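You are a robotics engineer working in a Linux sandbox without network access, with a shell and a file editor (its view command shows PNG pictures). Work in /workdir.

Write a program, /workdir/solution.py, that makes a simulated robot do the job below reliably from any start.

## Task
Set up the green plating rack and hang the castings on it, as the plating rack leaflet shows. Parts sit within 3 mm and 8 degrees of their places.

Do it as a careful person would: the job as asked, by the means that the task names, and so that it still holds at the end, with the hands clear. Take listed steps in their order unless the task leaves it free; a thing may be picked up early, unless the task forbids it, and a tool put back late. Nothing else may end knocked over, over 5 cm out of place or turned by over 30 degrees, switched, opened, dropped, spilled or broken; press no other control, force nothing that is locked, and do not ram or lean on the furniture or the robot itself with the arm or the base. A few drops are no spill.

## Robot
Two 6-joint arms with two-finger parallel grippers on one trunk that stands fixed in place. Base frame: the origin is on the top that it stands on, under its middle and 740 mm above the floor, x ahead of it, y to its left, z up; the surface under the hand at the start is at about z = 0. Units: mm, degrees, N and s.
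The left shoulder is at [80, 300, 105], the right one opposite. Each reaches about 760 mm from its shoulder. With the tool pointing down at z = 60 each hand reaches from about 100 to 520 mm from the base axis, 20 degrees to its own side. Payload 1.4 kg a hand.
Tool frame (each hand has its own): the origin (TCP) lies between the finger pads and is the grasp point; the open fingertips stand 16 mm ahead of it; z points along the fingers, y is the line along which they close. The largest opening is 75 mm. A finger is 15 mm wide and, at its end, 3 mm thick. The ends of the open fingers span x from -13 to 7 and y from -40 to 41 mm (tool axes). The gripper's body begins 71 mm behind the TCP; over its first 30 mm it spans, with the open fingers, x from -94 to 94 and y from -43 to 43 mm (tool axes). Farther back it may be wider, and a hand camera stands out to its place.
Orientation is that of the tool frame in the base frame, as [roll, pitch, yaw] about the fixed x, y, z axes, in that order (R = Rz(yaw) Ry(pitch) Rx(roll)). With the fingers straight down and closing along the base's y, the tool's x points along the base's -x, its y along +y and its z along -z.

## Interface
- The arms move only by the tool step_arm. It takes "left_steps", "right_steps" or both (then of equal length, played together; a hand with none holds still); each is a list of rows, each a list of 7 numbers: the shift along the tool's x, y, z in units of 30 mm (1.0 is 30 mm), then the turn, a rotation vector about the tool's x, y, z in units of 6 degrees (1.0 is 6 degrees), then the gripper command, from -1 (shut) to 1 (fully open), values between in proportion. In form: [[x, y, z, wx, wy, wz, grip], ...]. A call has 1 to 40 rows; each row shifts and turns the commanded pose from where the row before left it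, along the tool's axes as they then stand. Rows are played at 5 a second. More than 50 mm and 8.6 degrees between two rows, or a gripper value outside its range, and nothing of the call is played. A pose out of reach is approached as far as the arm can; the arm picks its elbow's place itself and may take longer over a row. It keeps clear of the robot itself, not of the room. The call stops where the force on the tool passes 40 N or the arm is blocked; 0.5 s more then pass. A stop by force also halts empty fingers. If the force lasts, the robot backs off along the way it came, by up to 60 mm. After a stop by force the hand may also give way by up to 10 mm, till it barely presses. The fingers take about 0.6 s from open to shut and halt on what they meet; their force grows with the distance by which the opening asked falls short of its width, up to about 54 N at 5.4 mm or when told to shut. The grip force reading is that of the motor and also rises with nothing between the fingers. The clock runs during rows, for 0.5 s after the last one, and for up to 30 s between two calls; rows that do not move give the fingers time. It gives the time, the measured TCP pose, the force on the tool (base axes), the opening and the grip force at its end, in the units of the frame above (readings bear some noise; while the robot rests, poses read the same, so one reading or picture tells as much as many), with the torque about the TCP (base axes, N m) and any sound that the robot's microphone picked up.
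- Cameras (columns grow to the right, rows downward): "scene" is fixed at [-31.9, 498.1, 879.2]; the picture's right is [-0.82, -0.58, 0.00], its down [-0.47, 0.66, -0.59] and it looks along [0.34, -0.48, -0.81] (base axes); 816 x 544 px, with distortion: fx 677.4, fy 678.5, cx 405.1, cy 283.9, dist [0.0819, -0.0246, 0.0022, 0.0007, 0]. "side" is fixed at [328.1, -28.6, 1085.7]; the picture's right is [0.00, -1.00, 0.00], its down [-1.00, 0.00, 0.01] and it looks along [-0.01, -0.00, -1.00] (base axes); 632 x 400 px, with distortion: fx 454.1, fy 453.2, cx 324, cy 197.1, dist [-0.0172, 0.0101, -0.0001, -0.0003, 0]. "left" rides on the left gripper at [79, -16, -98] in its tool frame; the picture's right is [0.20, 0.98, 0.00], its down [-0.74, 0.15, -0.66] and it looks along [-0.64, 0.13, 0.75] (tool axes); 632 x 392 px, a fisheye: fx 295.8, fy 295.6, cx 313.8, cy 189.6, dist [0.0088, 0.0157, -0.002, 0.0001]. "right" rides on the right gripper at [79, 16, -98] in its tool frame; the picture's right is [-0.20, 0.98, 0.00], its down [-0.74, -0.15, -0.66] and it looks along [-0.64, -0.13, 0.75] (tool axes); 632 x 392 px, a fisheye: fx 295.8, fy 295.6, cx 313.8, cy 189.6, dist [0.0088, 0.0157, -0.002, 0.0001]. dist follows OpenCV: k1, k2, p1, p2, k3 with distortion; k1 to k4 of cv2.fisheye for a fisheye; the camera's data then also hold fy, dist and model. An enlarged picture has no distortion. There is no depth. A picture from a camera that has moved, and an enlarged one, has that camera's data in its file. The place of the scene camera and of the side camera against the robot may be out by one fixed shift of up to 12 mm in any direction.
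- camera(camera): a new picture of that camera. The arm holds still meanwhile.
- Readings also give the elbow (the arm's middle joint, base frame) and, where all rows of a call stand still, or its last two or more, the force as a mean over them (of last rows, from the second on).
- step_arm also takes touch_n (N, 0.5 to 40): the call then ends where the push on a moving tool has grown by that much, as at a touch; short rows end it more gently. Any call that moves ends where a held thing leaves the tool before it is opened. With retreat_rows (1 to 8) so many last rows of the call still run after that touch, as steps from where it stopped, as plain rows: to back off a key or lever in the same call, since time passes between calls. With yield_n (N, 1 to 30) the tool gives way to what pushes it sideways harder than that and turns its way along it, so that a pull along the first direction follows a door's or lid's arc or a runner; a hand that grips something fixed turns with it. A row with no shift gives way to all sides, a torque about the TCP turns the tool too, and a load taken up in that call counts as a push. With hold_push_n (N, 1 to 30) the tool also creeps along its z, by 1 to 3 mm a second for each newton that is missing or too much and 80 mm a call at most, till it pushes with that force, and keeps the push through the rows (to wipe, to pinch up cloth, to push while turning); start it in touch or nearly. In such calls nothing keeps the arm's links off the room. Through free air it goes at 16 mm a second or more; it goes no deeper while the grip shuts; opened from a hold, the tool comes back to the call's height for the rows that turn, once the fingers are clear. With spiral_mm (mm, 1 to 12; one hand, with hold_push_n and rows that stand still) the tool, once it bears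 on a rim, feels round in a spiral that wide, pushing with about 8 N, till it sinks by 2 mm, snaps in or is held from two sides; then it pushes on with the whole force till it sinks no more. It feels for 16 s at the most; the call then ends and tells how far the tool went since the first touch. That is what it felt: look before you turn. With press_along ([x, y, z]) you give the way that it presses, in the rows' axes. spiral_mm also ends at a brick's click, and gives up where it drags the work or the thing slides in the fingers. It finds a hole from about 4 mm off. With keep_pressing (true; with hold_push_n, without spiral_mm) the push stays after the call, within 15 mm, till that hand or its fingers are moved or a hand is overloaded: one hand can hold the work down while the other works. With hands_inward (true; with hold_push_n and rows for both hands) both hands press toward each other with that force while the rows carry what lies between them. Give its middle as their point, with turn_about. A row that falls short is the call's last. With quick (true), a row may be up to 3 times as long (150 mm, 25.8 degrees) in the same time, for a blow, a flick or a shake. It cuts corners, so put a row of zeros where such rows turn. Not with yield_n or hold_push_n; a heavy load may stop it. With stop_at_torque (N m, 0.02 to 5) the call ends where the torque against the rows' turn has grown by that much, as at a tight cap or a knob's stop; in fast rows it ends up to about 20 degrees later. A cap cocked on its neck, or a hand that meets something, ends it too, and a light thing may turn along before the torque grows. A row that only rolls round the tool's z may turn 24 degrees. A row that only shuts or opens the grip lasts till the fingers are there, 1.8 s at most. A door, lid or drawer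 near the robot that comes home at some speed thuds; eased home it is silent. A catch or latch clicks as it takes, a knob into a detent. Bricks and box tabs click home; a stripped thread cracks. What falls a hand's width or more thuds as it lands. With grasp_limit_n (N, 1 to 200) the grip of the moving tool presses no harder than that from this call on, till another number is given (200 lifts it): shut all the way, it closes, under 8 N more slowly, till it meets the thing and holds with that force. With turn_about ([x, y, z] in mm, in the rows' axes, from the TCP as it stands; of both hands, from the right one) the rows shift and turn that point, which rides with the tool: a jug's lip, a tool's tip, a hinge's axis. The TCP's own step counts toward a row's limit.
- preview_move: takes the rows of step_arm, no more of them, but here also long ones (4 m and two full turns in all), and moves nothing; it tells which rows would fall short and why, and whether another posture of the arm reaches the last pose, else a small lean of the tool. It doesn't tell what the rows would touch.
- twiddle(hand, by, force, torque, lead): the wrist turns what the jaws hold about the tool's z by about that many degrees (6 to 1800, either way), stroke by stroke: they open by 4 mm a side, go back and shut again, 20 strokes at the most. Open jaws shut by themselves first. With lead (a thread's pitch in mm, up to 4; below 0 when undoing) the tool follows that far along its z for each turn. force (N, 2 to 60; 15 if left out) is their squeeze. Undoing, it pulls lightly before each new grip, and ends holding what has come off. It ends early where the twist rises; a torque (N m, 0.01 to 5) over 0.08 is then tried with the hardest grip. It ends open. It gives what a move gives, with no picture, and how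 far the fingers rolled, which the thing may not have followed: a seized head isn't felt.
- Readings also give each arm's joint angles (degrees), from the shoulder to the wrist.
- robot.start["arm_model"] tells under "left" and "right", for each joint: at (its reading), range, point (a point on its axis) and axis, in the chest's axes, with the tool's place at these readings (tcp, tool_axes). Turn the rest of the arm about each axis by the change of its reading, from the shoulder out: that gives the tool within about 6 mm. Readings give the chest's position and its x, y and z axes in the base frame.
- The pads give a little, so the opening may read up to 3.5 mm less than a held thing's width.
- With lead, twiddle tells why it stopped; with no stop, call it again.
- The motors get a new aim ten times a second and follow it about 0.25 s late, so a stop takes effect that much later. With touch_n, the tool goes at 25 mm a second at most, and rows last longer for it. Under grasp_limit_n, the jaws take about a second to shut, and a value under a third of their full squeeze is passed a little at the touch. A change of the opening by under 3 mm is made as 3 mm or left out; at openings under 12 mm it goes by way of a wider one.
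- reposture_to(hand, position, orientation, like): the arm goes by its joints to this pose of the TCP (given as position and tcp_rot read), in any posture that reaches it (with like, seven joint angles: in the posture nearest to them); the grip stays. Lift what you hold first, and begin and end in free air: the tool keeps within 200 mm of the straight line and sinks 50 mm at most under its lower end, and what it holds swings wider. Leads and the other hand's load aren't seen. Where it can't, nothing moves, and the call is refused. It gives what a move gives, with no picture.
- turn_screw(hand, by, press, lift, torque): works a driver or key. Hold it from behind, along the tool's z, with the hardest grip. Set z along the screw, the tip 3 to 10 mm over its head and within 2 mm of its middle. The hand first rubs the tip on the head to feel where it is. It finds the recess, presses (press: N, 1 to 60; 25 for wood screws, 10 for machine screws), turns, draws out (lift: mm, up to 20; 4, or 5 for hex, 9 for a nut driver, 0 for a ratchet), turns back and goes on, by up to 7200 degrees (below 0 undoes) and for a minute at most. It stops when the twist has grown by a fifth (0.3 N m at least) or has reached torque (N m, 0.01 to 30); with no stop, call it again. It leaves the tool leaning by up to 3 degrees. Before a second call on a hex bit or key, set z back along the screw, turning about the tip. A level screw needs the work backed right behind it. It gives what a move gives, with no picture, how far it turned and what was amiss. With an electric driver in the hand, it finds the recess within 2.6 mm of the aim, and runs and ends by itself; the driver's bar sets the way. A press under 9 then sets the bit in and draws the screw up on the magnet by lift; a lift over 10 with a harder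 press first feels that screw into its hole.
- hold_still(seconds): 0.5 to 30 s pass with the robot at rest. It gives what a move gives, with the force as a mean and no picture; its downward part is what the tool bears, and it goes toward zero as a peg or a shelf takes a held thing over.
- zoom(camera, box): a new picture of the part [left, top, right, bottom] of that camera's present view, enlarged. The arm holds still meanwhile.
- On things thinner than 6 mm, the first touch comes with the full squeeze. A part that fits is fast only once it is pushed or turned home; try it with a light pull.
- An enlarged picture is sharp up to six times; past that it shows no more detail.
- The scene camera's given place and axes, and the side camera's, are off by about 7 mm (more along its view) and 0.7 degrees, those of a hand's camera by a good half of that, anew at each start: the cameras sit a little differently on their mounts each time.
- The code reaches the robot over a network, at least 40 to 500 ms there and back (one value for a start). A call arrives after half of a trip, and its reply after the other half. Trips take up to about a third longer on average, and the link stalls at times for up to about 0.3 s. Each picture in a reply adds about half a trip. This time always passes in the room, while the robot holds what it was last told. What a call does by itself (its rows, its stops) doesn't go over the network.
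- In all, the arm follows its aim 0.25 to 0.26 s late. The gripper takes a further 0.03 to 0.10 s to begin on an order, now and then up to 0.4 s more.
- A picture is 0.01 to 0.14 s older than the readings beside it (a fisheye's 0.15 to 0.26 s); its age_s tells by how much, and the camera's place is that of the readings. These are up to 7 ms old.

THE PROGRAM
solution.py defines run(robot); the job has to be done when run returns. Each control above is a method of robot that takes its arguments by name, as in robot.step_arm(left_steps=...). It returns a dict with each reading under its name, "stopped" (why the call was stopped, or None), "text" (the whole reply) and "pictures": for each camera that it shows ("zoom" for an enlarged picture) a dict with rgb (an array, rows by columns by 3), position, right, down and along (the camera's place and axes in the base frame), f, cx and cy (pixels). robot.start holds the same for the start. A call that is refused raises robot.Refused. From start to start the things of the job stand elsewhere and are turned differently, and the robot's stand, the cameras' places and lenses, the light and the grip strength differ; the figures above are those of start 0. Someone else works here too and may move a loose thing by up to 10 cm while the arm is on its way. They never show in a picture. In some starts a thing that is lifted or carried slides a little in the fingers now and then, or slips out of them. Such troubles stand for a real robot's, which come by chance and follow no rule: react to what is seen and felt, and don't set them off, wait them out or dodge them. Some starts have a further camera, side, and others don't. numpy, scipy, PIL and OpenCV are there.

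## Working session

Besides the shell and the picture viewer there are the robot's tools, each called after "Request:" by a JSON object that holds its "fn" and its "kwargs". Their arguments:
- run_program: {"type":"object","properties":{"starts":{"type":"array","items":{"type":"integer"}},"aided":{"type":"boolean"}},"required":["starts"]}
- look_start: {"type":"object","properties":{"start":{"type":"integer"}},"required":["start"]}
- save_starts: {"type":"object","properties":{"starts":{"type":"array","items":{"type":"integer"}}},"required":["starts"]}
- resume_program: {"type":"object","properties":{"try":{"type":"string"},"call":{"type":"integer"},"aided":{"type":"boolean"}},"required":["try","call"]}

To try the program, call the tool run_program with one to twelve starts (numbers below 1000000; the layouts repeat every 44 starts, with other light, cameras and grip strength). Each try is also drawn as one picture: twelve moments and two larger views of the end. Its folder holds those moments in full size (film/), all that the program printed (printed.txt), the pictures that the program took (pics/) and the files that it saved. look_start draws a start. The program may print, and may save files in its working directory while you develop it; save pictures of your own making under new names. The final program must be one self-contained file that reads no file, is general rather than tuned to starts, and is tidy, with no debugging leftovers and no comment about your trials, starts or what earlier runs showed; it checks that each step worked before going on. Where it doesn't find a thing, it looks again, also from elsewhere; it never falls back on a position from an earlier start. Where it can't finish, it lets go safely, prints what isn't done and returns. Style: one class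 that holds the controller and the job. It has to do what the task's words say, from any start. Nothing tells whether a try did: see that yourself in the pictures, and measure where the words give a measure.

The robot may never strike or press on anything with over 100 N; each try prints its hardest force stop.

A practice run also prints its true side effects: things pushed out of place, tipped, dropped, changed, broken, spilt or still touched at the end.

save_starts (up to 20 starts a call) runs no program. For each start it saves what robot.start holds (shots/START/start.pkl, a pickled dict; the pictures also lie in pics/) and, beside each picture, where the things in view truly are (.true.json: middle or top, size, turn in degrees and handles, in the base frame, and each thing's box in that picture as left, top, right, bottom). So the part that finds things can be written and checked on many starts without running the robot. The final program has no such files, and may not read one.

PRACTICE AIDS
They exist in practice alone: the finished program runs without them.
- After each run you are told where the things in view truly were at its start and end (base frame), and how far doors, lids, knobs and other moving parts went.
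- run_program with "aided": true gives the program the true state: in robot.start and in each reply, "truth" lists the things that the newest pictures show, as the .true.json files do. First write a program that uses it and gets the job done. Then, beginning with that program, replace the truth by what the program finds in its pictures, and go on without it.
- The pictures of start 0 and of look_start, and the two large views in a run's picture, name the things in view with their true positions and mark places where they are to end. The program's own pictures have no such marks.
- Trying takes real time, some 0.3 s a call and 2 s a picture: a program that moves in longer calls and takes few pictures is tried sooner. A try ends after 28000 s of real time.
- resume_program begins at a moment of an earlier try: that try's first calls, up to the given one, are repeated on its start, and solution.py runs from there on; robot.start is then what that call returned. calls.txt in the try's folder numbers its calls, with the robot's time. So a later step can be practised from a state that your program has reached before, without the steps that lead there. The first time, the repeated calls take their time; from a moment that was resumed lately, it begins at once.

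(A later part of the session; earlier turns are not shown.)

```bash
cd /workdir && ./w.sh 41.23 686 708 130 | grep -E "part|\] is|identify ring"; ./w.sh 41.23 1010 1017 130 | grep -v travel; ./w.sh 41.23 1165 1200 130 | grep -vE "travel|rack green"; ls runs/041_start23/film | tail -3
```

```text
[687] fit#491 identify ring v306scene .73 n15 [326.9 119 11.6 100.3]
[688] fit#493 identify ring v307scene .23 n88 [164.4 58.6 11.9 3.5]
[693] fit#495 part ring .12 n124 [484 -554.4 12.8 90.6]
[693] fit#496 part ring .15 n123 [484.4 -553.1 13.2 85.4]
[693] is [498.0, -548.0, 11.0, 97.0, 136]
[702] fit#524 identify ring v314scene .48 n69 [174 -395.6 11 32.9]
[703] fit#526 identify ring v315scene .88 n117 [483.7 -552.3 11.8 90.9]
[704] fit#528 identify ring v316scene .23 n87 [164.3 58.7 11.9 3.5]
[707] fit#530 part ring .22 n113 [487.8 -551.6 11.7 90.9]
[707] fit#531 part ring .26 n117 [487.5 -555.9 6.8 87.2]
[707] is [498.0, -548.0, 11.0, 97.0, 136]
[1013] fit#883 rack green .93 n192 [-1.62 -.53 -2.63 -.28 .49 .17]
[1013] fit#884 held large hoop .94 n120 [-.04 -.29 -1.39 0 -.03 -.03]
[1014] settle 0 [-.8 -1 .1 .1 .1 .] -> [-.8 -1 .1 .1 .1 .] F [-2.9, 2.0, .7]
[1016] fit#885 rack green .89 n471 [-.59 -.47 .05 -.01 -.02 -.06]
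[1017] fit#886 rack green .90 n280 [-.81 -.14 -1.56 -.09 .42 .07]
[1017] fit#887 held large hoop .00 n10 [0 0 0 0 0 .]
[1017] fit#888 held large hoop .00 n10 [0 0 0 0 0 .]
[1017] fit#889 held large hoop .00 n7 [0 0 0 0 0 .]
[1017] fit#890 held large hoop .00 n9 [0 0 0 0 0 .]
[1017] fit#891 held large hoop .00 n10 [0 0 0 0 0 .]
[1017] fit#892 held large hoop .00 n9 [0 0 0 0 0 .]
[1017] fit#893 held large hoop .00 n8 [0 0 0 0 0 .]
[1017] fit#894 held large hoop .20 n20 [-2.22 -.21 -3.61 -.44 -1.23 .12]
[1017] fit#895 held large hoop .00 n11 [0 0 0 0 0 .]
[1017] fit#896 held large hoop .25 n16 [-.76 -.07 -4.5 .92 -.29 -.09]
[1017] fit#897 held large hoop .00 n9 [0 0 0 0 0 .]
[1017] fit#898 held large hoop .19 n16 [-.33 -.07 -4.66 .89 -.03 -.07]
[1017] !! seat_part the large hoop has shifted in the right hand
[1017] PRINT the large hoop has shifted in the right hand 
[1017] recover
[1165] fit#1043 part hook .98 n127 [161.1 56.6 5.3 -77.6]
[1165] CORRECT left [159 59 18.] [3.9 3.2 .7] [.5 .4 .]
[1167] fit#1044 part hook .91 n117 [161.3 56.6 5.2 -77.7]
[1168] settle 0 [.4 .5 -.4 -.1 .1 -.] -> [.4 .5 -.4 -.1 .1 -.] F [-1.0, -.1, 4.0]
[1169] grip 0 10.9 
[1171] fit#1045 held hook .99 n69 [.16 .88 .03 .34 .7 .05]
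[1171] seat_part left hook
[1174] fit#1047 held hook .95 n58 [-.18 .46 .01 1.06 .04 .08]
[1177] fit#1050 held hook .98 n58 [-.1 .41 -.12 .68 -.05 .07]
[1177] fit#1051 refit hook .00 n0 [0 0 0 0 0 .]
[1177] seen True [.2 .3 25.2] 
[1177] settle 0 [.2 .7 -.8 .9 .1 .2] -> [.2 .7 -.8 .9 .1 .2] F [-1.2, -.1, 1.7]
[1180] fit#1054 held hook .98 n52 [-.06 .43 -.45 -.36 -.07 .06]
[1180] fit#1055 refit hook .00 n0 [0 0 0 0 0 .]
[1180] seen True [.4 0 19.5] 
[1180] settle 0 [.4 0 -1 -.1 .1 .1] -> [.4 0 -1 -.1 .1 .1] F [4.5, -4.8, 2.2]
[1181] BLOCKED [.3 -1.4 7.3 -1.3 -1.1 -.8] F [3.3, -1.4, 4.2]
[1184] fit#1058 held hook .95 n59 [-.04 .13 .22 1.02 -.03 .07]
[1184] fit#1059 refit hook .00 n0 [0 0 0 0 0 .]
[1184] seen True [.8 .6 21.7] 
[1188] settle 4 [1 1.2 1.2 1.4 -.4 .2] -> [-.1 -.2 -.9 -.5 -.3 .3] F [1.4, -2.1, 1.7]
[1189] BLOCKED [-.2 -1.8 7.4 -1.1 -1.2 -.3] F [-.5, .3, 1.4]
[1192] fit#1062 held hook .91 n56 [-.03 .35 -.29 -.15 -.08 .05]
[1192] fit#1063 refit hook .00 n0 [0 0 0 0 0 .]
[1192] seen True [.1 1.6 20.9] 
[1195] settle 3 [.3 1.5 .4 -.2 -.4 .] -> [0 .2 .8 -.6 .6 .7] F [1.5, -1.1, 1.3]
[1198] settle 2 [.4 -.2 6.3 -.8 -.5 -.1] -> [.7 .2 6.1 -.6 -.9 -.5] F [-5.1, 3.9, .0]
[1198] BLOCKED [.4 .4 6.1 -.6 -.9 -.5] F [-5.1, 3.9, .0]
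09_2089s.png
10_2896s.png
11_3157s.png
```

```bash
cd /workdir && cat > x.py <<'E'
from v import *
D=load('41.23')
ims=[fitim(D,526,400),over(getview(D,D['fits'][530]['v']),[],400)]
f,v,h,sh=fitview(D,530);ims[1]=over(v,[(sh,f['pose'])],400,crop=False,hidden=h)
ims+=[fitim(D,887,400)]
N=[n for n,f in enumerate(D['fits']) if f['who']=='review' and f['kind']=='large hoop']
ims+=[fitim(D,N[5],400),fitim(D,1054,400)]
for n in (1053,1055,1052):
    f,v,h,sh=fitview(D,n);ims.append(over(v,[(sh,f['pose'])],400,crop=False,hidden=h,txt=str(n)))
show(ims)
E
python3 x.py; ./w.sh 41.1 626 658 120 | grep -vE "travel|rack green" | grep -E "refit|seen|BLOCKED"
```

```text
[627] fit#515 refit hook .97 n88 [.07 -.93 -.2 -1.78 .33 -.23]
[627] seen True [1.5 .3 18.] 
[632] BLOCKED [.2 -.6 5.1 -.7 -.6 -.3] F [.5, -.7, 3.8]
[635] fit#519 refit hook .81 n89 [.14 -.74 -.02 -1.83 -.07 -.05]
[635] seen True [.4 2.1 21.2] 
[640] BLOCKED [0 -.9 6.9 -.8 -.8 -.4] F [.0, .8, 4.9]
[643] fit#523 refit hook .91 n88 [.15 -.86 .14 -1.48 .15 -.08]
[643] seen True [2.1 .5 18.4] 
[647] BLOCKED [1.1 .1 5.2 -.6 -.5 .] F [-3.1, 2.7, .4]
[650] fit#527 refit hook .85 n87 [.02 -.54 -.32 -1.66 .09 -.04]
[650] seen True [-.9 1.4 19.8] 
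[655] fit#531 refit hook .72 n74 [.11 -1.13 .02 -.21 .19 -.19]
[655] seen True [0 -.2 1.6] 
```

View /workdir/m.png

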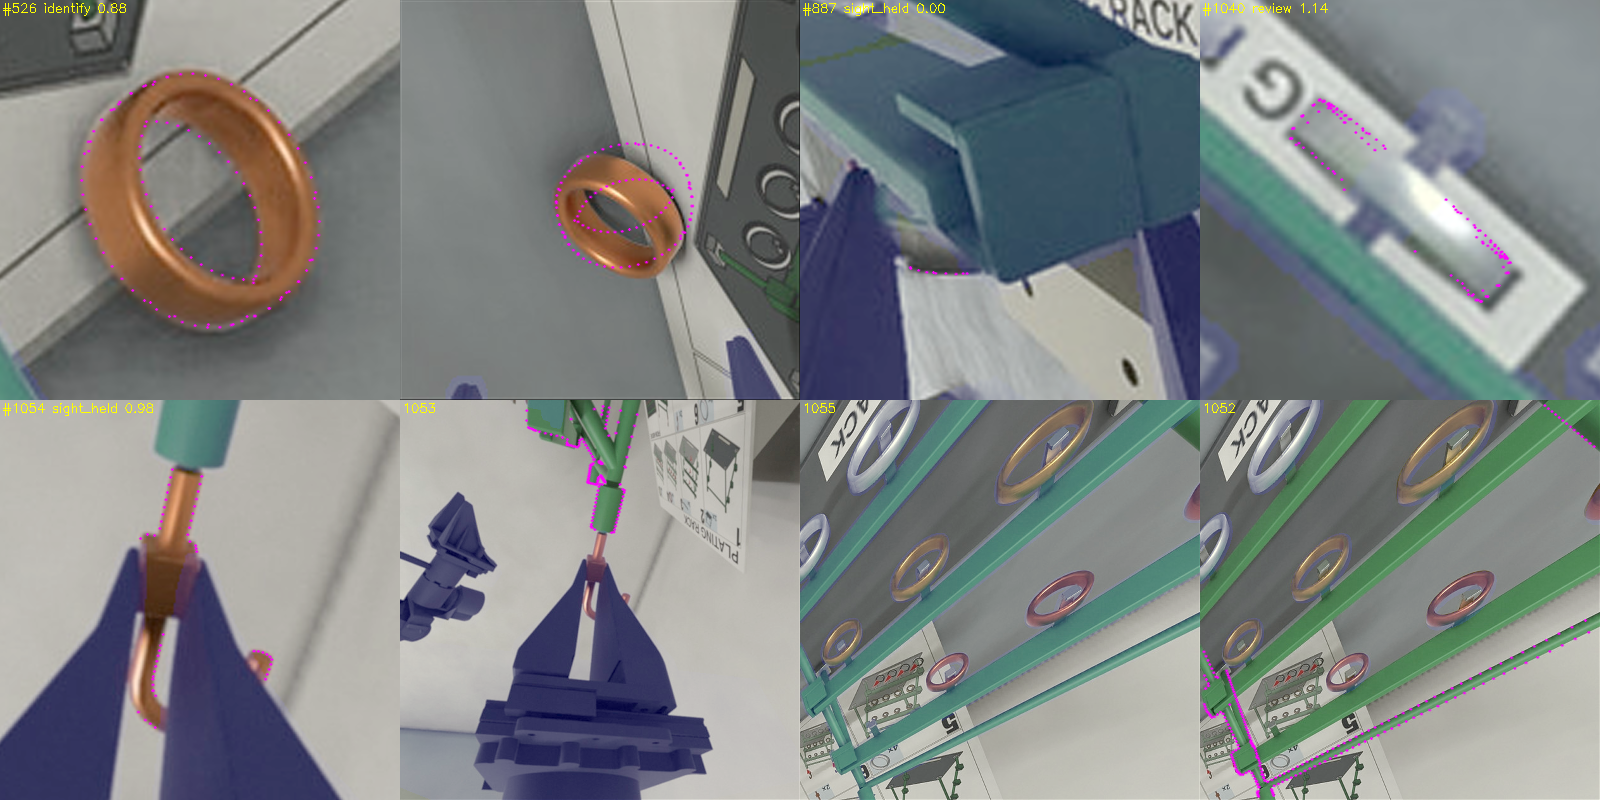

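```bash
cd /workdir && ./w.sh 41.1 561 582 130 | grep -vE "identify|rack green|tray" | head -32; cat > x.py <<'E'
from v import *
D=load('41.1');j=job(D);arm=j.arms[1];L=j.arms[0]
M=[m for m in D['mv'] if m[0]=='drive']
K=[k for k,m in enumerate(M) if m[1]=='right' and norm(chain(-1,m[6])[-1][:2,3]-[474,-113])<45 and chain(-1,m[6])[-1][2,3]<90]
for k in K[:12]: print(k,M[k][6].round(),j.tool_pose(arm,M[k][6])[:3,3].round(),M[k][7:])
k=next(k for k in K if M[k][7]==10.)
arm.q=M[k][6];L.q=[m for m in M[:k] if m[1]=='left'][-1][6];print(L.q.round())
f=[f for f in D['fits'] if f['who']=='sight_held' and f['kind']=='hook' and D['obs'][f['v']]['name']=='right'][0]
hook=[t for t in j.things if t.kind=='hook'][-1];hook.seat=None;arm.held=hook;arm.hold=arm.mount@inv(f['cam'])@f['pose'];arm.grip=0;arm.opening=10;j.carry_along()
o=j.robot_balls([L]);print([t.kind[:4] for t in j.things])
for up in (0,10,20,45,100):
  for back in (0,40):
    q=j.solve(arm,frame(-back,0,up)@j.tool_pose(arm));print(up,back,leeway(q).round(),j.gaps_at(arm,q,o,False).round())
print(j.solve(arm,j.tool_pose(arm)).round(),j.tool_pose(arm).round(2))
cv2.imwrite('m.png',mapim(j))
E
python3 x.py
```

```text
[561] fit#489 at_rack hook .88 n85 [.65 -.43 .46 -.08 1.11 -.6]
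[561] fit#490 refit hook .97 n116 [.2 .09 .18 .11 1.94 .17]
[561] MISS hook [.9 -.2 1.1] [1.4 3.] yaw -1 
[561] plan hook
[561] -> right [474 -113 6.] grasp [6 12 -13 69 -109 36.] via (array([260., -120., 6.]), -90) 38.2
[561] pick right hook 
[561] travel left
[563] travel right
[565] fit#491 part hook .97 n136 [470.2 -110.1 2 -129.]
[565] CORRECT right [480 -125 19.] [3.9 -3.4 4.] [.2 -.3 .1]
[567] fit#492 part hook .92 n133 [471.1 -111.8 2.4 -129.6]
[568] settle 0 [.8 -1.3 .1 .1 -.1 -.2] -> [.8 -1.3 .1 .1 -.1 -.2] F [-3.8, -3.6, .3]
[569] grip 0 4.6 
[571] fit#493 held hook .99 n113 [-.55 -.69 .55 -.1 -.03 -.15]
[571] set_down right
[571] travel right
[571] travel left
[573] !! travel no clear way for the right arm
[573] !! set_down no clear way for the right arm
[573] PRINT no clear way for the right arm 
[573] recover
[573] set_down right
[573] travel right
[573] !! travel no clear way for the right arm
[573] !! set_down no clear way for the right arm
[573] PRINT no clear way for the right arm 
[573] set_down right
[573] travel right
[573] !! travel no clear way for the right arm
[573] !! set_down no clear way for the right arm
[573] PRINT no clear way for the right arm 
[573] set_down right
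272 [ 27.   8. 119.   8.  24.  68.] [ 468. -139.   63.] (36.0, True)
273 [ 29.  15. 120.   1.  24.  69.] [ 471. -126.   24.] (7.0, True)
274 [ 29.  17. 120.   0.  25.  70.] [ 475. -123.   18.] (7.0, True)
275 [ 29.  12. 114.  10.  25.  69.] [ 475. -125.   60.] (10.0, False)
277 [ 29.  14. 117.   6.  25.  69.] [ 473. -125.   37.] (10.0, False)
278 [ 31.  10. 118.  11.  27.  71.] [ 455. -119.   57.] (10.0, False)
281 [ 13.  19.  99.  32. -12.  60.] [ 472. -145.   67.] (36.0, True)
282 [ 14.  24. 101.  26. -12.  61.] [ 475. -131.   23.] (7.0, True)
283 [ 14.  26.  99.  26. -13.  61.] [ 479. -127.   16.] (7.0, True)
284 [ 14.  24.  93.  35. -13.  61.] [ 479. -128.   59.] (10.0, False)
[  2. -25. 110.  80.  -0.  -0.]
['fram', 'tray', 'medi', 'medi', 'medi', 'medi', 'larg', 'larg', 'larg', 'larg', 'ring', 'bar', 'ring', 'ring', 'ring', 'hook', 'bar', 'bar', 'hook']
0 0 49.0 [16. 16. 16. 16.  5. 16. 16. 16. 16. 16. 16. 16. 16. 16. 16. 13. 16. 16. 16. 16. 16. 16. 16. 16.]
0 40 45.0 [ 16.  16.  16.  16. -21.  16.  16.  16.  16. -24.  16.  16.  16.  16.  16. -15.  16.  16.  16.  16.  16.  10.  16.  16.]
10 0 49.0 [16. 16. 16. 16. -2. 16. 16. 16. 16. 16. 16. 16. 16. 16. 16.  7. 16. 16. 16. 16. 15. 16. 16. 16.]
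10 40 45.0 [ 16.  16.  16.  16. -21.  16.  16.  16.  16. -24.  16.  16.  16.  16.  16. -16.  16.  16.  16.  16.  16.  15.  16.  16.]
20 0 49.0 [16. 16. 16. 16. -8. 16. 16. 16. 16. 16. 16. 16. 16. 16. 16.  4. 10. 16. 16. 16.  7. 16. 16. 16.]
20 40 45.0 [ 16.  16.  16.  16. -18.  16.  16.  16.  16. -24.  16.  16.  16.  16.  16. -17.  16.  16.  16.  16.  15.  16.  16.  16.]
45 0 49.0 [ 16.  16.  16.  16. -19.  16.  16.  16.  16.  16.  16.  16.  16.  16.  16.   5. -15.  16.  16.  16. -10.  16.  16.  16.]
45 40 45.0 [ 16.  16.  16.  16.  -8.  16.  16.  16.  16.  -5.  16.  16.  16.  16.  16. -17.  16.  16.  16.  16.  10.  16.  16.  16.]
100 0 49.0 [ 16.  16.  16.  16.  -2.  16.  16.  16.  16.  16.  16.  16.  16.  16.  16.  16.  -1.  16.  16.  16. -10.  16.  16.  16.]
100 40 45.0 [16. 16. 16. 16. 11. 16. 16. 16. 16. 16. 16. 16. 16. 16. 16. 16. 16. 16. 16. 16. 13. 16. 16. 16.]
[ 29.  12. 114.  10.  25.  69.] [[  -0.44    0.55    0.71  474.7 ]
 [   0.67    0.73   -0.15 -123.59]
 [  -0.6     0.41   -0.69   60.53]
 [   0.      0.      0.      1.  ]]
```

```bash
cd /workdir && cat > e1.py <<'E'
from ed import *
rep("""        nodes += [self.solve(arm, frame(-back, 0, up) @ self.tool_pose(arm, q) @ frame(z=-out))
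                  for q in ends for back, up, out in ((0, 45, 0), (0, 100, 0), (0, 0, 50), (0, 0, 110), (70, 30, 0))]
""","""        nodes += [self.solve(arm, frame(*shift) @ self.tool_pose(arm, q) @ frame(z=-out)) for q in ends for *shift, out in (
            (0, 0, 45, 0), (0, 0, 100, 0), (0, 0, 0, 50), (0, 0, 0, 110), (-70, 0, 30, 0), (0, 70, 5, 0), (0, -70, 5, 0))]
        nodes += arm.came_by
""")
rep("""        self.drive(arm, path, 24. if arm.held else 36.)
""","""        arm.came_by = [arm.q] + path
        self.drive(arm, path, 24. if arm.held else 36.)
""")
rep("way_out=[], body_room=12., bumps=[])","way_out=[], came_by=[], body_room=12., bumps=[])")
rep("""        if kind == 'bar' and len(outline(view, CLOSE_UPS[kind], arm.held.pose, hidden)[0]) < 30:  # green in front of green
""","""        if len(outline(view, CLOSE_UPS[kind], arm.held.pose, hidden)[0]) < 25 and at_rack:
""")
rep("""        view = view or self.look_at(arm.name, apply(tool, points[points[:, 0] > -45]), 10, 3)
""","""        at_rack, view = bool(view), view or self.look_at(arm.name, apply(tool, points[points[:, 0] > -45]), 10, 3)
""")
rep('''"""Measures how the part lies between the fingers, allowing for its having tipped there."""''',
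    '''"""Measures how the part lies between the fingers, unless the rack hides it; it may have tipped there."""''')
span("    def plant_hook(self, arm, place):","    def seat_part(",'''    def dip_hook(self, arm, place):
        """Puts the end of the hook's stem into the socket; if it lands on the rim, it is rubbed round there."""
        tip, dipped = frame(z=-24), frame(z=9) @ place
        if not self.bring(arm, frame(z=20.5) @ place, [.5, .5, 2, 1, 1, 3], tip, look=True):
            return False
        self.bring(arm, dipped, pace=3., free=False)
        for angle in range(0, 720, 90):
            if self.held_miss(arm, dipped)[2] < 3.5:
                return self.bring(arm, dipped, [1.5, 1.5, 3, 1.5, 1.5, 3], tip, pace=3., free=False)
            self.bring(arm, frame(*apply(frame(rz=angle + angle // 360 * 45), [2 + angle // 360, 0, 0])) @ dipped, pace=3., free=False)
        return False

    def plant_hook(self, arm, place):
        """Lowers the hook's stem into the socket, aiming anew whenever it stays on the rim."""
        return (self.bring(arm, frame(z=26) @ place, [1, 1, 3, 1, 1, 3], frame(z=-24), look=True)
                and any(self.dip_hook(arm, place) for _ in range(3))
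                and self.bring(arm, frame(z=-1) @ place, pace=3., look=True, free=False)
                and (abs(self.held_miss(arm, place)) < [3, 3, 6, 7, 7, 15]).all())

''')
rep("""        found = likeliest((best_fit(view, shape, *search, hidden) for search in searches), shape.colour)
""","""        if thing.kind in ('ring', 'medium hoop') and first:  # one that has rolled away may lean on something
            searches.append(([frame(*pose[:3, 3]) @ frame(rz=yaw) @ frame(*-thing.pose[:3, 3]) @ thing.pose @ frame(ry=lean)
                              for pose in around[::2] for yaw in (-15, 15) for lean in (-20, 20)], [6, 6, 4, 8, 8, 8]))
        found = likeliest((best_fit(view, shape, *search, hidden) for search in searches), shape.colour)
""")
E
python3 e1.py; cat > x2.py <<'E'
from v import *
D=load('41.23')
for n in (495,530):
    f,v,h,sh=fitview(D,n);P=f['guess'][0];doubt=4
    around=[frame(*s)@P for s in itertools.product((-10,0,10),repeat=3)]
    t=time.time();g=best_fit(v,sh,[frame(*p[:3,3])@frame(rz=y)@frame(*-P[:3,3])@P@frame(ry=l) for p in around[::2] for y in(-15,15) for l in(-20,20)],[6,6,4,8,8,8],h)
    print(g.score,g.pose[:3,3],twist(inv(P)@g.pose),time.time()-t)
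E
python3 x2.py
```

```text
0.7727272727272727 [ 486.88 -553.     10.88] [ -0.92  -3.17  -0.94  -6.74  14.97 -42.46] 0.7098414897918701
0.7565217391304347 [ 486.71 -554.95   10.42] [ -2.83  -2.94  -1.2   -7.86   0.12 -40.83] 0.5596499443054199
```

```bash
cd /workdir && cat > e1.py <<'E'
from ed import *
rep("""        if thing.kind in ('ring', 'medium hoop') and first:  # one that has rolled away may lean on something
            searches.append(([frame(*pose[:3, 3]) @ frame(rz=yaw) @ frame(*-thing.pose[:3, 3]) @ thing.pose @ frame(ry=lean)
                              for pose in around[::2] for yaw in (-15, 15) for lean in (-20, 20)], [6, 6, 4, 8, 8, 8]))
""","""        if thing.kind in ('ring', 'medium hoop') and first:  # one that has rolled away may lean on something
            searches.append(([frame(*pose[:3, 3], rz=yaw) @ frame(ry=lean) for pose in around[1::6]
                              for yaw in range(0, 180, 20) for lean in (-15, 15)], [6, 6, 4, 8, 8, 8]))
""")
rep('''"""Closes a hand on a part, looking at it twice on the way."""''','''"""Closes a hand on a part, looking at it twice on the way, unless it lies too differently for this grasp."""''')
rep("""                raise Setback(f'the {thing.kind} is not where it was')
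""","""                raise Setback(f'the {thing.kind} is not where it was')
            elif norm(twist(inv(reach.tool) @ thing.pose @ grip)[3:]) > 18:
                self.back_out(arm)
                return
""")
rep("""        self.pick(plan.arm, plan.thing, plan.grasp)
        self.lift(plan.arm)
        if plan.via is not None:
            self.set_down(plan.arm, [plan.via])
""","""        self.pick(plan.arm, plan.thing, plan.grasp)
        if plan.arm.held:
            self.lift(plan.arm)
            if plan.via is not None:
                self.set_down(plan.arm, [plan.via])
""")
E
python3 e1.py; cat > t2.py <<'E'
NOSIDE=False;MAXBAD=4;ATTEMPTS=10
def main(j):
    for a in j.arms: j.raise_arm(a)
    j.get_ready()
    ph=j.plant_hook;rng=np.random.default_rng(int(j.rack.pose[0,3]));hm=j.held_miss
    def f(arm,place):
        b=apply(frame(rz=rng.uniform(0,360)),[2.,0,0]);L('PRINT bias',b);r=ph(arm,frame(*b)@place);L('PRINT planted',r);return r
    j.plant_hook=f;br=j.bring
    def g(arm,p,*a,**k):
        r=br(arm,p,*a,**k);L('  brought',r,(inv(D.seat.pose)@p)[:3,3].round(1),hm(arm,p).round(1));return r
    j.bring=g
    try: j.complete(j.seats[-2:])
    finally: del j.plant_hook,j.bring
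E
python3 chk.py; ./mk.sh t2.py
```

```text
undefined set() unused set()
{'setback'} unused {'_'}
2419 solution.py
```

Request:
{"fn": "run_program", "kwargs": {"starts": [23,1], "aided": true}}

```text
start 23: the program ran to its end; ended at 413 s after 183 calls; force stops 0; side effects: none; picture: runs/042_start23/film.png
truly, at the start (base frame, mm): plating rack frame middle [381.0, -273.0, 108.0], turned -91.0 degrees; pronged bar middle [406.0, -105.0, 9.0], turned -6.0 degrees; pronged bar middle [367.0, -44.0, 9.0], turned -1.0 degrees; pronged bar middle [363.0, 7.0, 9.0], turned 1.0 degrees; cast ring middle [224.0, -527.0, 12.0], turned -130.0 degrees; cast ring middle [113.0, -431.0, 12.0], turned -35.0 degrees; cast ring middle [444.0, -576.0, 12.0], turned 123.0 degrees; cast ring middle [137.0, -508.0, 12.0], turned -118.0 degrees; cast medium hoop middle [290.0, -497.0, 20.0], turned -90.0 degrees; cast medium hoop middle [330.0, -497.0, 20.0], turned -90.0 degrees; cast medium hoop middle [370.0, -497.0, 20.0], turned -90.0 degrees; cast medium hoop middle [410.0, -497.0, 20.0], turned -90.0 degrees; cast large hoop middle [290.0, -441.0, 23.0], turned -90.0 degrees; cast large hoop middle [330.0, -441.0, 23.0], turned -90.0 degrees; cast large hoop middle [370.0, -441.0, 23.0], turned -90.0 degrees; cast large hoop middle [410.0, -441.0, 23.0], turned -90.0 degrees
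truly, at the end (base frame, mm): plating rack frame middle [381.0, -273.0, 108.0], turned -91.0 degrees; pronged bar middle [406.0, -105.0, 9.0], turned -6.0 degrees; pronged bar middle [367.0, -44.0, 9.0], turned -1.0 degrees; pronged bar middle [363.0, 7.0, 9.0], turned 1.0 degrees; cast ring middle [224.0, -527.0, 12.0], turned -130.0 degrees; cast ring middle [113.0, -431.0, 12.0], turned -35.0 degrees; cast ring middle [444.0, -576.0, 12.0], turned 123.0 degrees; cast ring middle [137.0, -508.0, 12.0], turned -118.0 degrees; cast medium hoop middle [290.0, -497.0, 20.0], turned -90.0 degrees; cast medium hoop middle [330.0, -497.0, 20.0], turned -90.0 degrees; cast medium hoop middle [370.0, -497.0, 20.0], turned -90.0 degrees; cast medium hoop middle [410.0, -497.0, 20.0], turned -90.0 degrees; cast large hoop middle [290.0, -441.0, 23.0], turned -90.0 degrees; cast large hoop middle [330.0, -441.0, 23.0], turned -90.0 degrees; cast large hoop middle [370.0, -441.0, 23.0], turned -90.0 degrees; cast large hoop middle [410.0, -441.0, 23.0], turned -90.0 degrees
b- b- b- r- r- r- r- m- m- m- m- l- l- l- l- h1.6/3 h1.6/4

start 1: the program ran to its end; ended at 448 s after 185 calls; force stops 0; side effects: none; picture: runs/042_start1/film.png
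truly, at the start (base frame, mm): plating rack frame middle [357.0, 56.0, 108.0], turned -92.0 degrees; pronged bar middle [350.0, 214.0, 9.0], turned 0.0 degrees; pronged bar middle [399.0, 303.0, 9.0], turned 11.0 degrees; pronged bar middle [416.0, 377.0, 9.0], turned 178.0 degrees; cast ring middle [161.0, 54.0, 12.0], turned -50.0 degrees; cast ring middle [223.0, -71.0, 12.0], turned -62.0 degrees; cast ring middle [167.0, -28.0, 12.0], turned 166.0 degrees; cast ring middle [92.0, -121.0, 12.0], turned -67.0 degrees; cast medium hoop middle [290.0, -227.0, 20.0], turned -91.0 degrees; cast medium hoop middle [330.0, -228.0, 20.0], turned -91.0 degrees; cast medium hoop middle [370.0, -229.0, 20.0], turned -91.0 degrees; cast medium hoop middle [410.0, -230.0, 20.0], turned -91.0 degrees; cast large hoop middle [292.0, -171.0, 23.0], turned -91.0 degrees; cast large hoop middle [332.0, -172.0, 23.0], turned -91.0 degrees; cast large hoop middle [372.0, -173.0, 23.0], turned -91.0 degrees; cast large hoop middle [412.0, -174.0, 23.0], turned -91.0 degrees
truly, at the end (base frame, mm): plating rack frame middle [357.0, 56.0, 108.0], turned -92.0 degrees; pronged bar middle [350.0, 214.0, 9.0], turned 0.0 degrees; pronged bar middle [399.0, 303.0, 9.0], turned 11.0 degrees; pronged bar middle [416.0, 377.0, 9.0], turned 178.0 degrees; cast ring middle [161.0, 54.0, 12.0], turned -50.0 degrees; cast ring middle [223.0, -71.0, 12.0], turned -62.0 degrees; cast ring middle [167.0, -28.0, 12.0], turned 166.0 degrees; cast ring middle [92.0, -121.0, 12.0], turned -67.0 degrees; cast medium hoop middle [290.0, -227.0, 20.0], turned -91.0 degrees; cast medium hoop middle [330.0, -228.0, 20.0], turned -91.0 degrees; cast medium hoop middle [370.0, -229.0, 20.0], turned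 -91.0 degrees; cast medium hoop middle [410.0, -230.0, 20.0], turned -91.0 degrees; cast large hoop middle [292.0, -171.0, 23.0], turned -91.0 degrees; cast large hoop middle [332.0, -172.0, 23.0], turned -91.0 degrees; cast large hoop middle [372.0, -173.0, 23.0], turned -91.0 degrees; cast large hoop middle [412.0, -174.0, 23.0], turned -91.0 degrees
b- b- b- r- r- r- r- m- m- m- m- l- l- l- l- h1.7/3 h1.1/1
```

```bash
cd /workdir && for s in 23 1; do ./lg.sh 42.$s | grep -E "PRINT|brought|MISS|seen" | sed -E 's/^\[[0-9]+\] //; s/brought //; s/True/T/; s/False/F/' | cut -c1-70 | tr '\n' ';' | cut -c1-3800; echo; echo; done
```

```text
PRINT bias [1.86 -.72 .];seen T [1.9 1.1 23.] ;T [1.9 -.7 26.] [-.7 0 -1.2 0 .4 .];seen T [1.5 -.3 18.1] ;T [1.9 -.7 20.5] [-.3 -.3 -.9 -.2 .1 .];F [1.9 -.7 9.] [1.8 -2 7.9 -1.4 -1.6 -.];F [3.9 -.7 9.] [1.2 -.9 8.1 -.8 -1.5 -.1];T [1.9 1.3 9.] [-.8 -.3 6.5 -.5 -.7 -.2];T [-.1 -.7 9.] [.2 1.3 4.3 -.4 .1 -.1];F [1.9 -2.7 9.] [-1.1 2.3 7.6 -.6 -.2 -.1];T [4 1.4 9.] [-2.6 .3 5.7 -.6 -.5 -.8];T [-.3 1.4 9.] [.6 .2 -1.9 0 .1 -.];T [1.9 -.7 9.] [-1.3 1.5 -2.5 .1 1.2 .1];seen T [.3 1.4 3.] ;T [1.9 -.7 -1.] [-1.5 2.2 4 .6 .9 -.1];PRINT planted T;MISS hook [.8 .5 1.2] [1.5 3.3] yaw 2 ;PRINT bias [-1.95 -.43 .];seen T [-2.5 .1 24.8] ;T [-2 -.4 26.] [-.5 .5 -1.2 -.2 .7 .1];seen T [-1 -1.2 17.7] ;T [-2 -.4 20.5] [.4 .1 -1.4 .4 0 -.1];F [-2 -.4 9.] [-.8 -2.1 7.6 -.7 -1.4 -.2];F [0 -.4 9.] [-1.5 -2 7.7 -.7 -1.2 -.3];F [-2 1.6 9.] [.6 -3.3 7.2 -.7 -1.5 -.5];F [-4 -.4 9.] [2.5 -1.6 7.2 -.8 -1.3 -.2];T [-2 -2.4 9.] [1.3 -.1 6.4 -1.1 -.9 .1];F [.2 1.7 9.] [-.3 -3.3 7.3 -.7 -1.3 -.4];F [-4.1 1.7 9.] [3.5 -2.6 7.1 -.5 -1.7 -.5];T [-4.1 -2.5 9.] [3.9 2.7 -.9 1.5 -1.8 .2];T [-2 -.4 9.] [2.1 .3 -.2 .2 -.6 .5];seen T [-.5 -.6 1.6] ;T [-2 -.4 -1.] [1.5 -.2 2.6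 .1 -1.5 -.1];PRINT planted T;MISS hook [.6 .2 1.6] [1.7 19.2] yaw 19 ;T [0 0 -.5] [.6 -.4 1.8 -.2 -.6 -.1];MISS hook [1.1 -.3 1.1] [1.6 3.] yaw -1 ;


PRINT bias [.48 -1.94 .];seen T [1.6 -1.5 29.4] ;T [.5 -1.9 26.] [-1 .4 1.6 .1 -.6 -.1];seen T [1.9 -2.8 19.] ;T [.5 -1.9 20.5] [-.2 -.2 1.8 .2 0 -.2];F [.5 -1.9 9.] [.4 -.3 7.7 -1.4 -.3 -.];F [2.5 -1.9 9.] [-.7 -.2 7.6 -1.2 -1.1 -.];F [.5 .1 9.] [.6 -.7 7.5 -1.7 -1.2 -.2];F [-1.5 -1.9 9.] [.4 0 7.2 -.9 -.8 .2];F [.5 -3.9 9.] [-1.1 .7 7.4 -1.2 -.9 -.];F [2.6 .2 9.] [-2.3 -2.4 7.7 -1.1 -.7 -.3];T [-1.6 .2 9.] [2 1.7 6.1 -.6 -1.6 -.];T [-1.6 -4.1 9.] [2.2 3.9 -5.7 1.7 .1 .5];T [.5 -1.9 9.] [.3 1.4 -3.7 1.2 .2 .2];seen T [.4 .3 4.] ;T [.5 -1.9 -1.] [-.1 2.2 5 -.9 -.2 .5];PRINT planted T;MISS hook [1.2 .7 1.3] [1.9 9.1] yaw 9 ;T [0 0 -.5] [.4 -.1 1.3 -.8 0 -.2];MISS hook [.7 -.3 1.5] [1.7 2.8] yaw -0 ;PRINT bias [1.89 .65 .];seen T [.8 2 23.9] ;T [1.9 .7 26.] [-.8 -.1 -2.7 .2 .2 .];seen T [1.2 .5 20.1] ;T [1.9 .7 20.5] [-.4 -.5 -.3 .3 -.3 -.8];T [1.9 .7 9.] [-1.2 -1 6.5 -.5 -.3 -.3];T [3.9 .7 9.] [-2.4 -.3 5.6 -.4 -.3 -.2];T [1.9 2.7 9.] [0 -2 6 -.6 -.4 -.2];T [-.1 .7 9.] [.7 -1.6 5.7 -.7 -.6 -.3];T [1.9 -1.3 9.] [-1.6 .2 5.4 -.4 -.4 -.2];T [4 2.8 9.] [-3.4 -2.5 -.9 -.2 .6 -.7];T [1.9 .7 9.] [-1.3 -.8 -.9 0 .4 -.5];seen T [.4 .1 1.2] ;T [1.9 .7 -1.] [-1.4 -.6 2.2 -.5 .2 -.7];PRINT planted T;MISS hook [1 .1 1.2] [1.5 11.3] yaw 11 ;T [0 0 -.5] [.7 -.4 1.2 .9 .3 -.3];MISS hook [.9 -.5 .9] [1.4 2.5] yaw -2 ;
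```

```bash
cd /workdir && ls && cat mk.sh && cat t.py && wc -l src/*.py && cat src/over.txt | head -50
```

```text
__pycache__
a1.py
a10.py
a11.py
a12.py
a13.py
a14.py
a15.py
a16.py
a17.py
a18.py
a19.py
a2.py
a20.py
a21.py
a22.py
a23.py
a24.py
a25.py
a26.py
a27.py
a28.py
a29.py
a3.py
a30.py
a31.py
a32.py
a33.py
a34.py
a35.py
a36.py
a37.py
a38.py
a39.py
a4.py
a5.py
a6.py
a7.py
a8.py
a9.py
ba3.py
ba_rack.py
base1.py
chk.py
dv.py
e1.py
e2.py
ed.py
fake.py
fing.pkl
fk.sh
lg.sh
m.png
mk.sh
mont.py
old
pics
probe1.py
rack_ba2.pkl
runs
rv.pkl
rv.py
shots
sm.sh
solution.py
src
start0
t.py
t2.py
tg.py
tg2.py
tg3.py
tg4.py
tr.py
util.py
v.py
vis0.py
w.sh
x.py
x2.py
#!/bin/bash
# mk.sh [test file] : dev build;  mk.sh final : clean build
cd /workdir
if [ "$1" = final ]; then cat src/p*.py > solution.py; else cat src/p*.py src/over.txt src/dbg.txt ${1:-t.py} > solution.py; fi
python3 -m py_compile solution.py && wc -l solution.py
NOSIDE=False;MAXBAD=14;ATTEMPTS=10
def main(j):
    j.run()
   125 src/p0.py
   187 src/p1.py
   325 src/p2.py
   479 src/p3.py
   463 src/p4.py
   705 src/p5.py
  2284 total
def over(v,items,size=420,crop=True,hidden=None,txt=''):
    hd=v.hidden if hidden is None else hidden
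    U=[outline(v,s,T,hd)[1] for s,T in items];h,w=v.rgb.shape[:2];lo=np.zeros(2);n=max(h,w)
    if crop and items:
        a=np.clip(project(v,apply(items[0][1],items[0][0].hulls.reshape(-1,3))),0,[w,h]);n=min(n,np.ptp(a,axis=0).max()*1.35+16);lo=(a.min(0)+a.max(0)-n)/2
    z=size/n;g=(255*(v.rgb[...,::-1]/255.)**.7).astype(np.uint8);g[...,0][hd>0]=g[...,0][hd>0]*.7+60
    im=cv2.warpAffine(g,np.array([[z,0,-z*lo[0]],[0,z,-z*lo[1]]]),(size,size if crop and items else int(h*z)),flags=cv2.INTER_CUBIC)
    for u in U:
        for x in u: cv2.circle(im,tuple(((x-lo)*z*8).round().astype(int)),6,(255,0,255),-1,16,3)
    cv2.putText(im,txt,(2,12),0,.42,(0,255,255));return im
def tile(ims,n):
    h=max(i.shape[0] for i in ims);w=max(i.shape[1] for i in ims);M=np.zeros((h*((len(ims)+n-1)//n),w*n,3),np.uint8)
    for k,i in enumerate(ims): M[k//n*h:k//n*h+i.shape[0],k%n*w:k%n*w+i.shape[1]]=i
    return M
```

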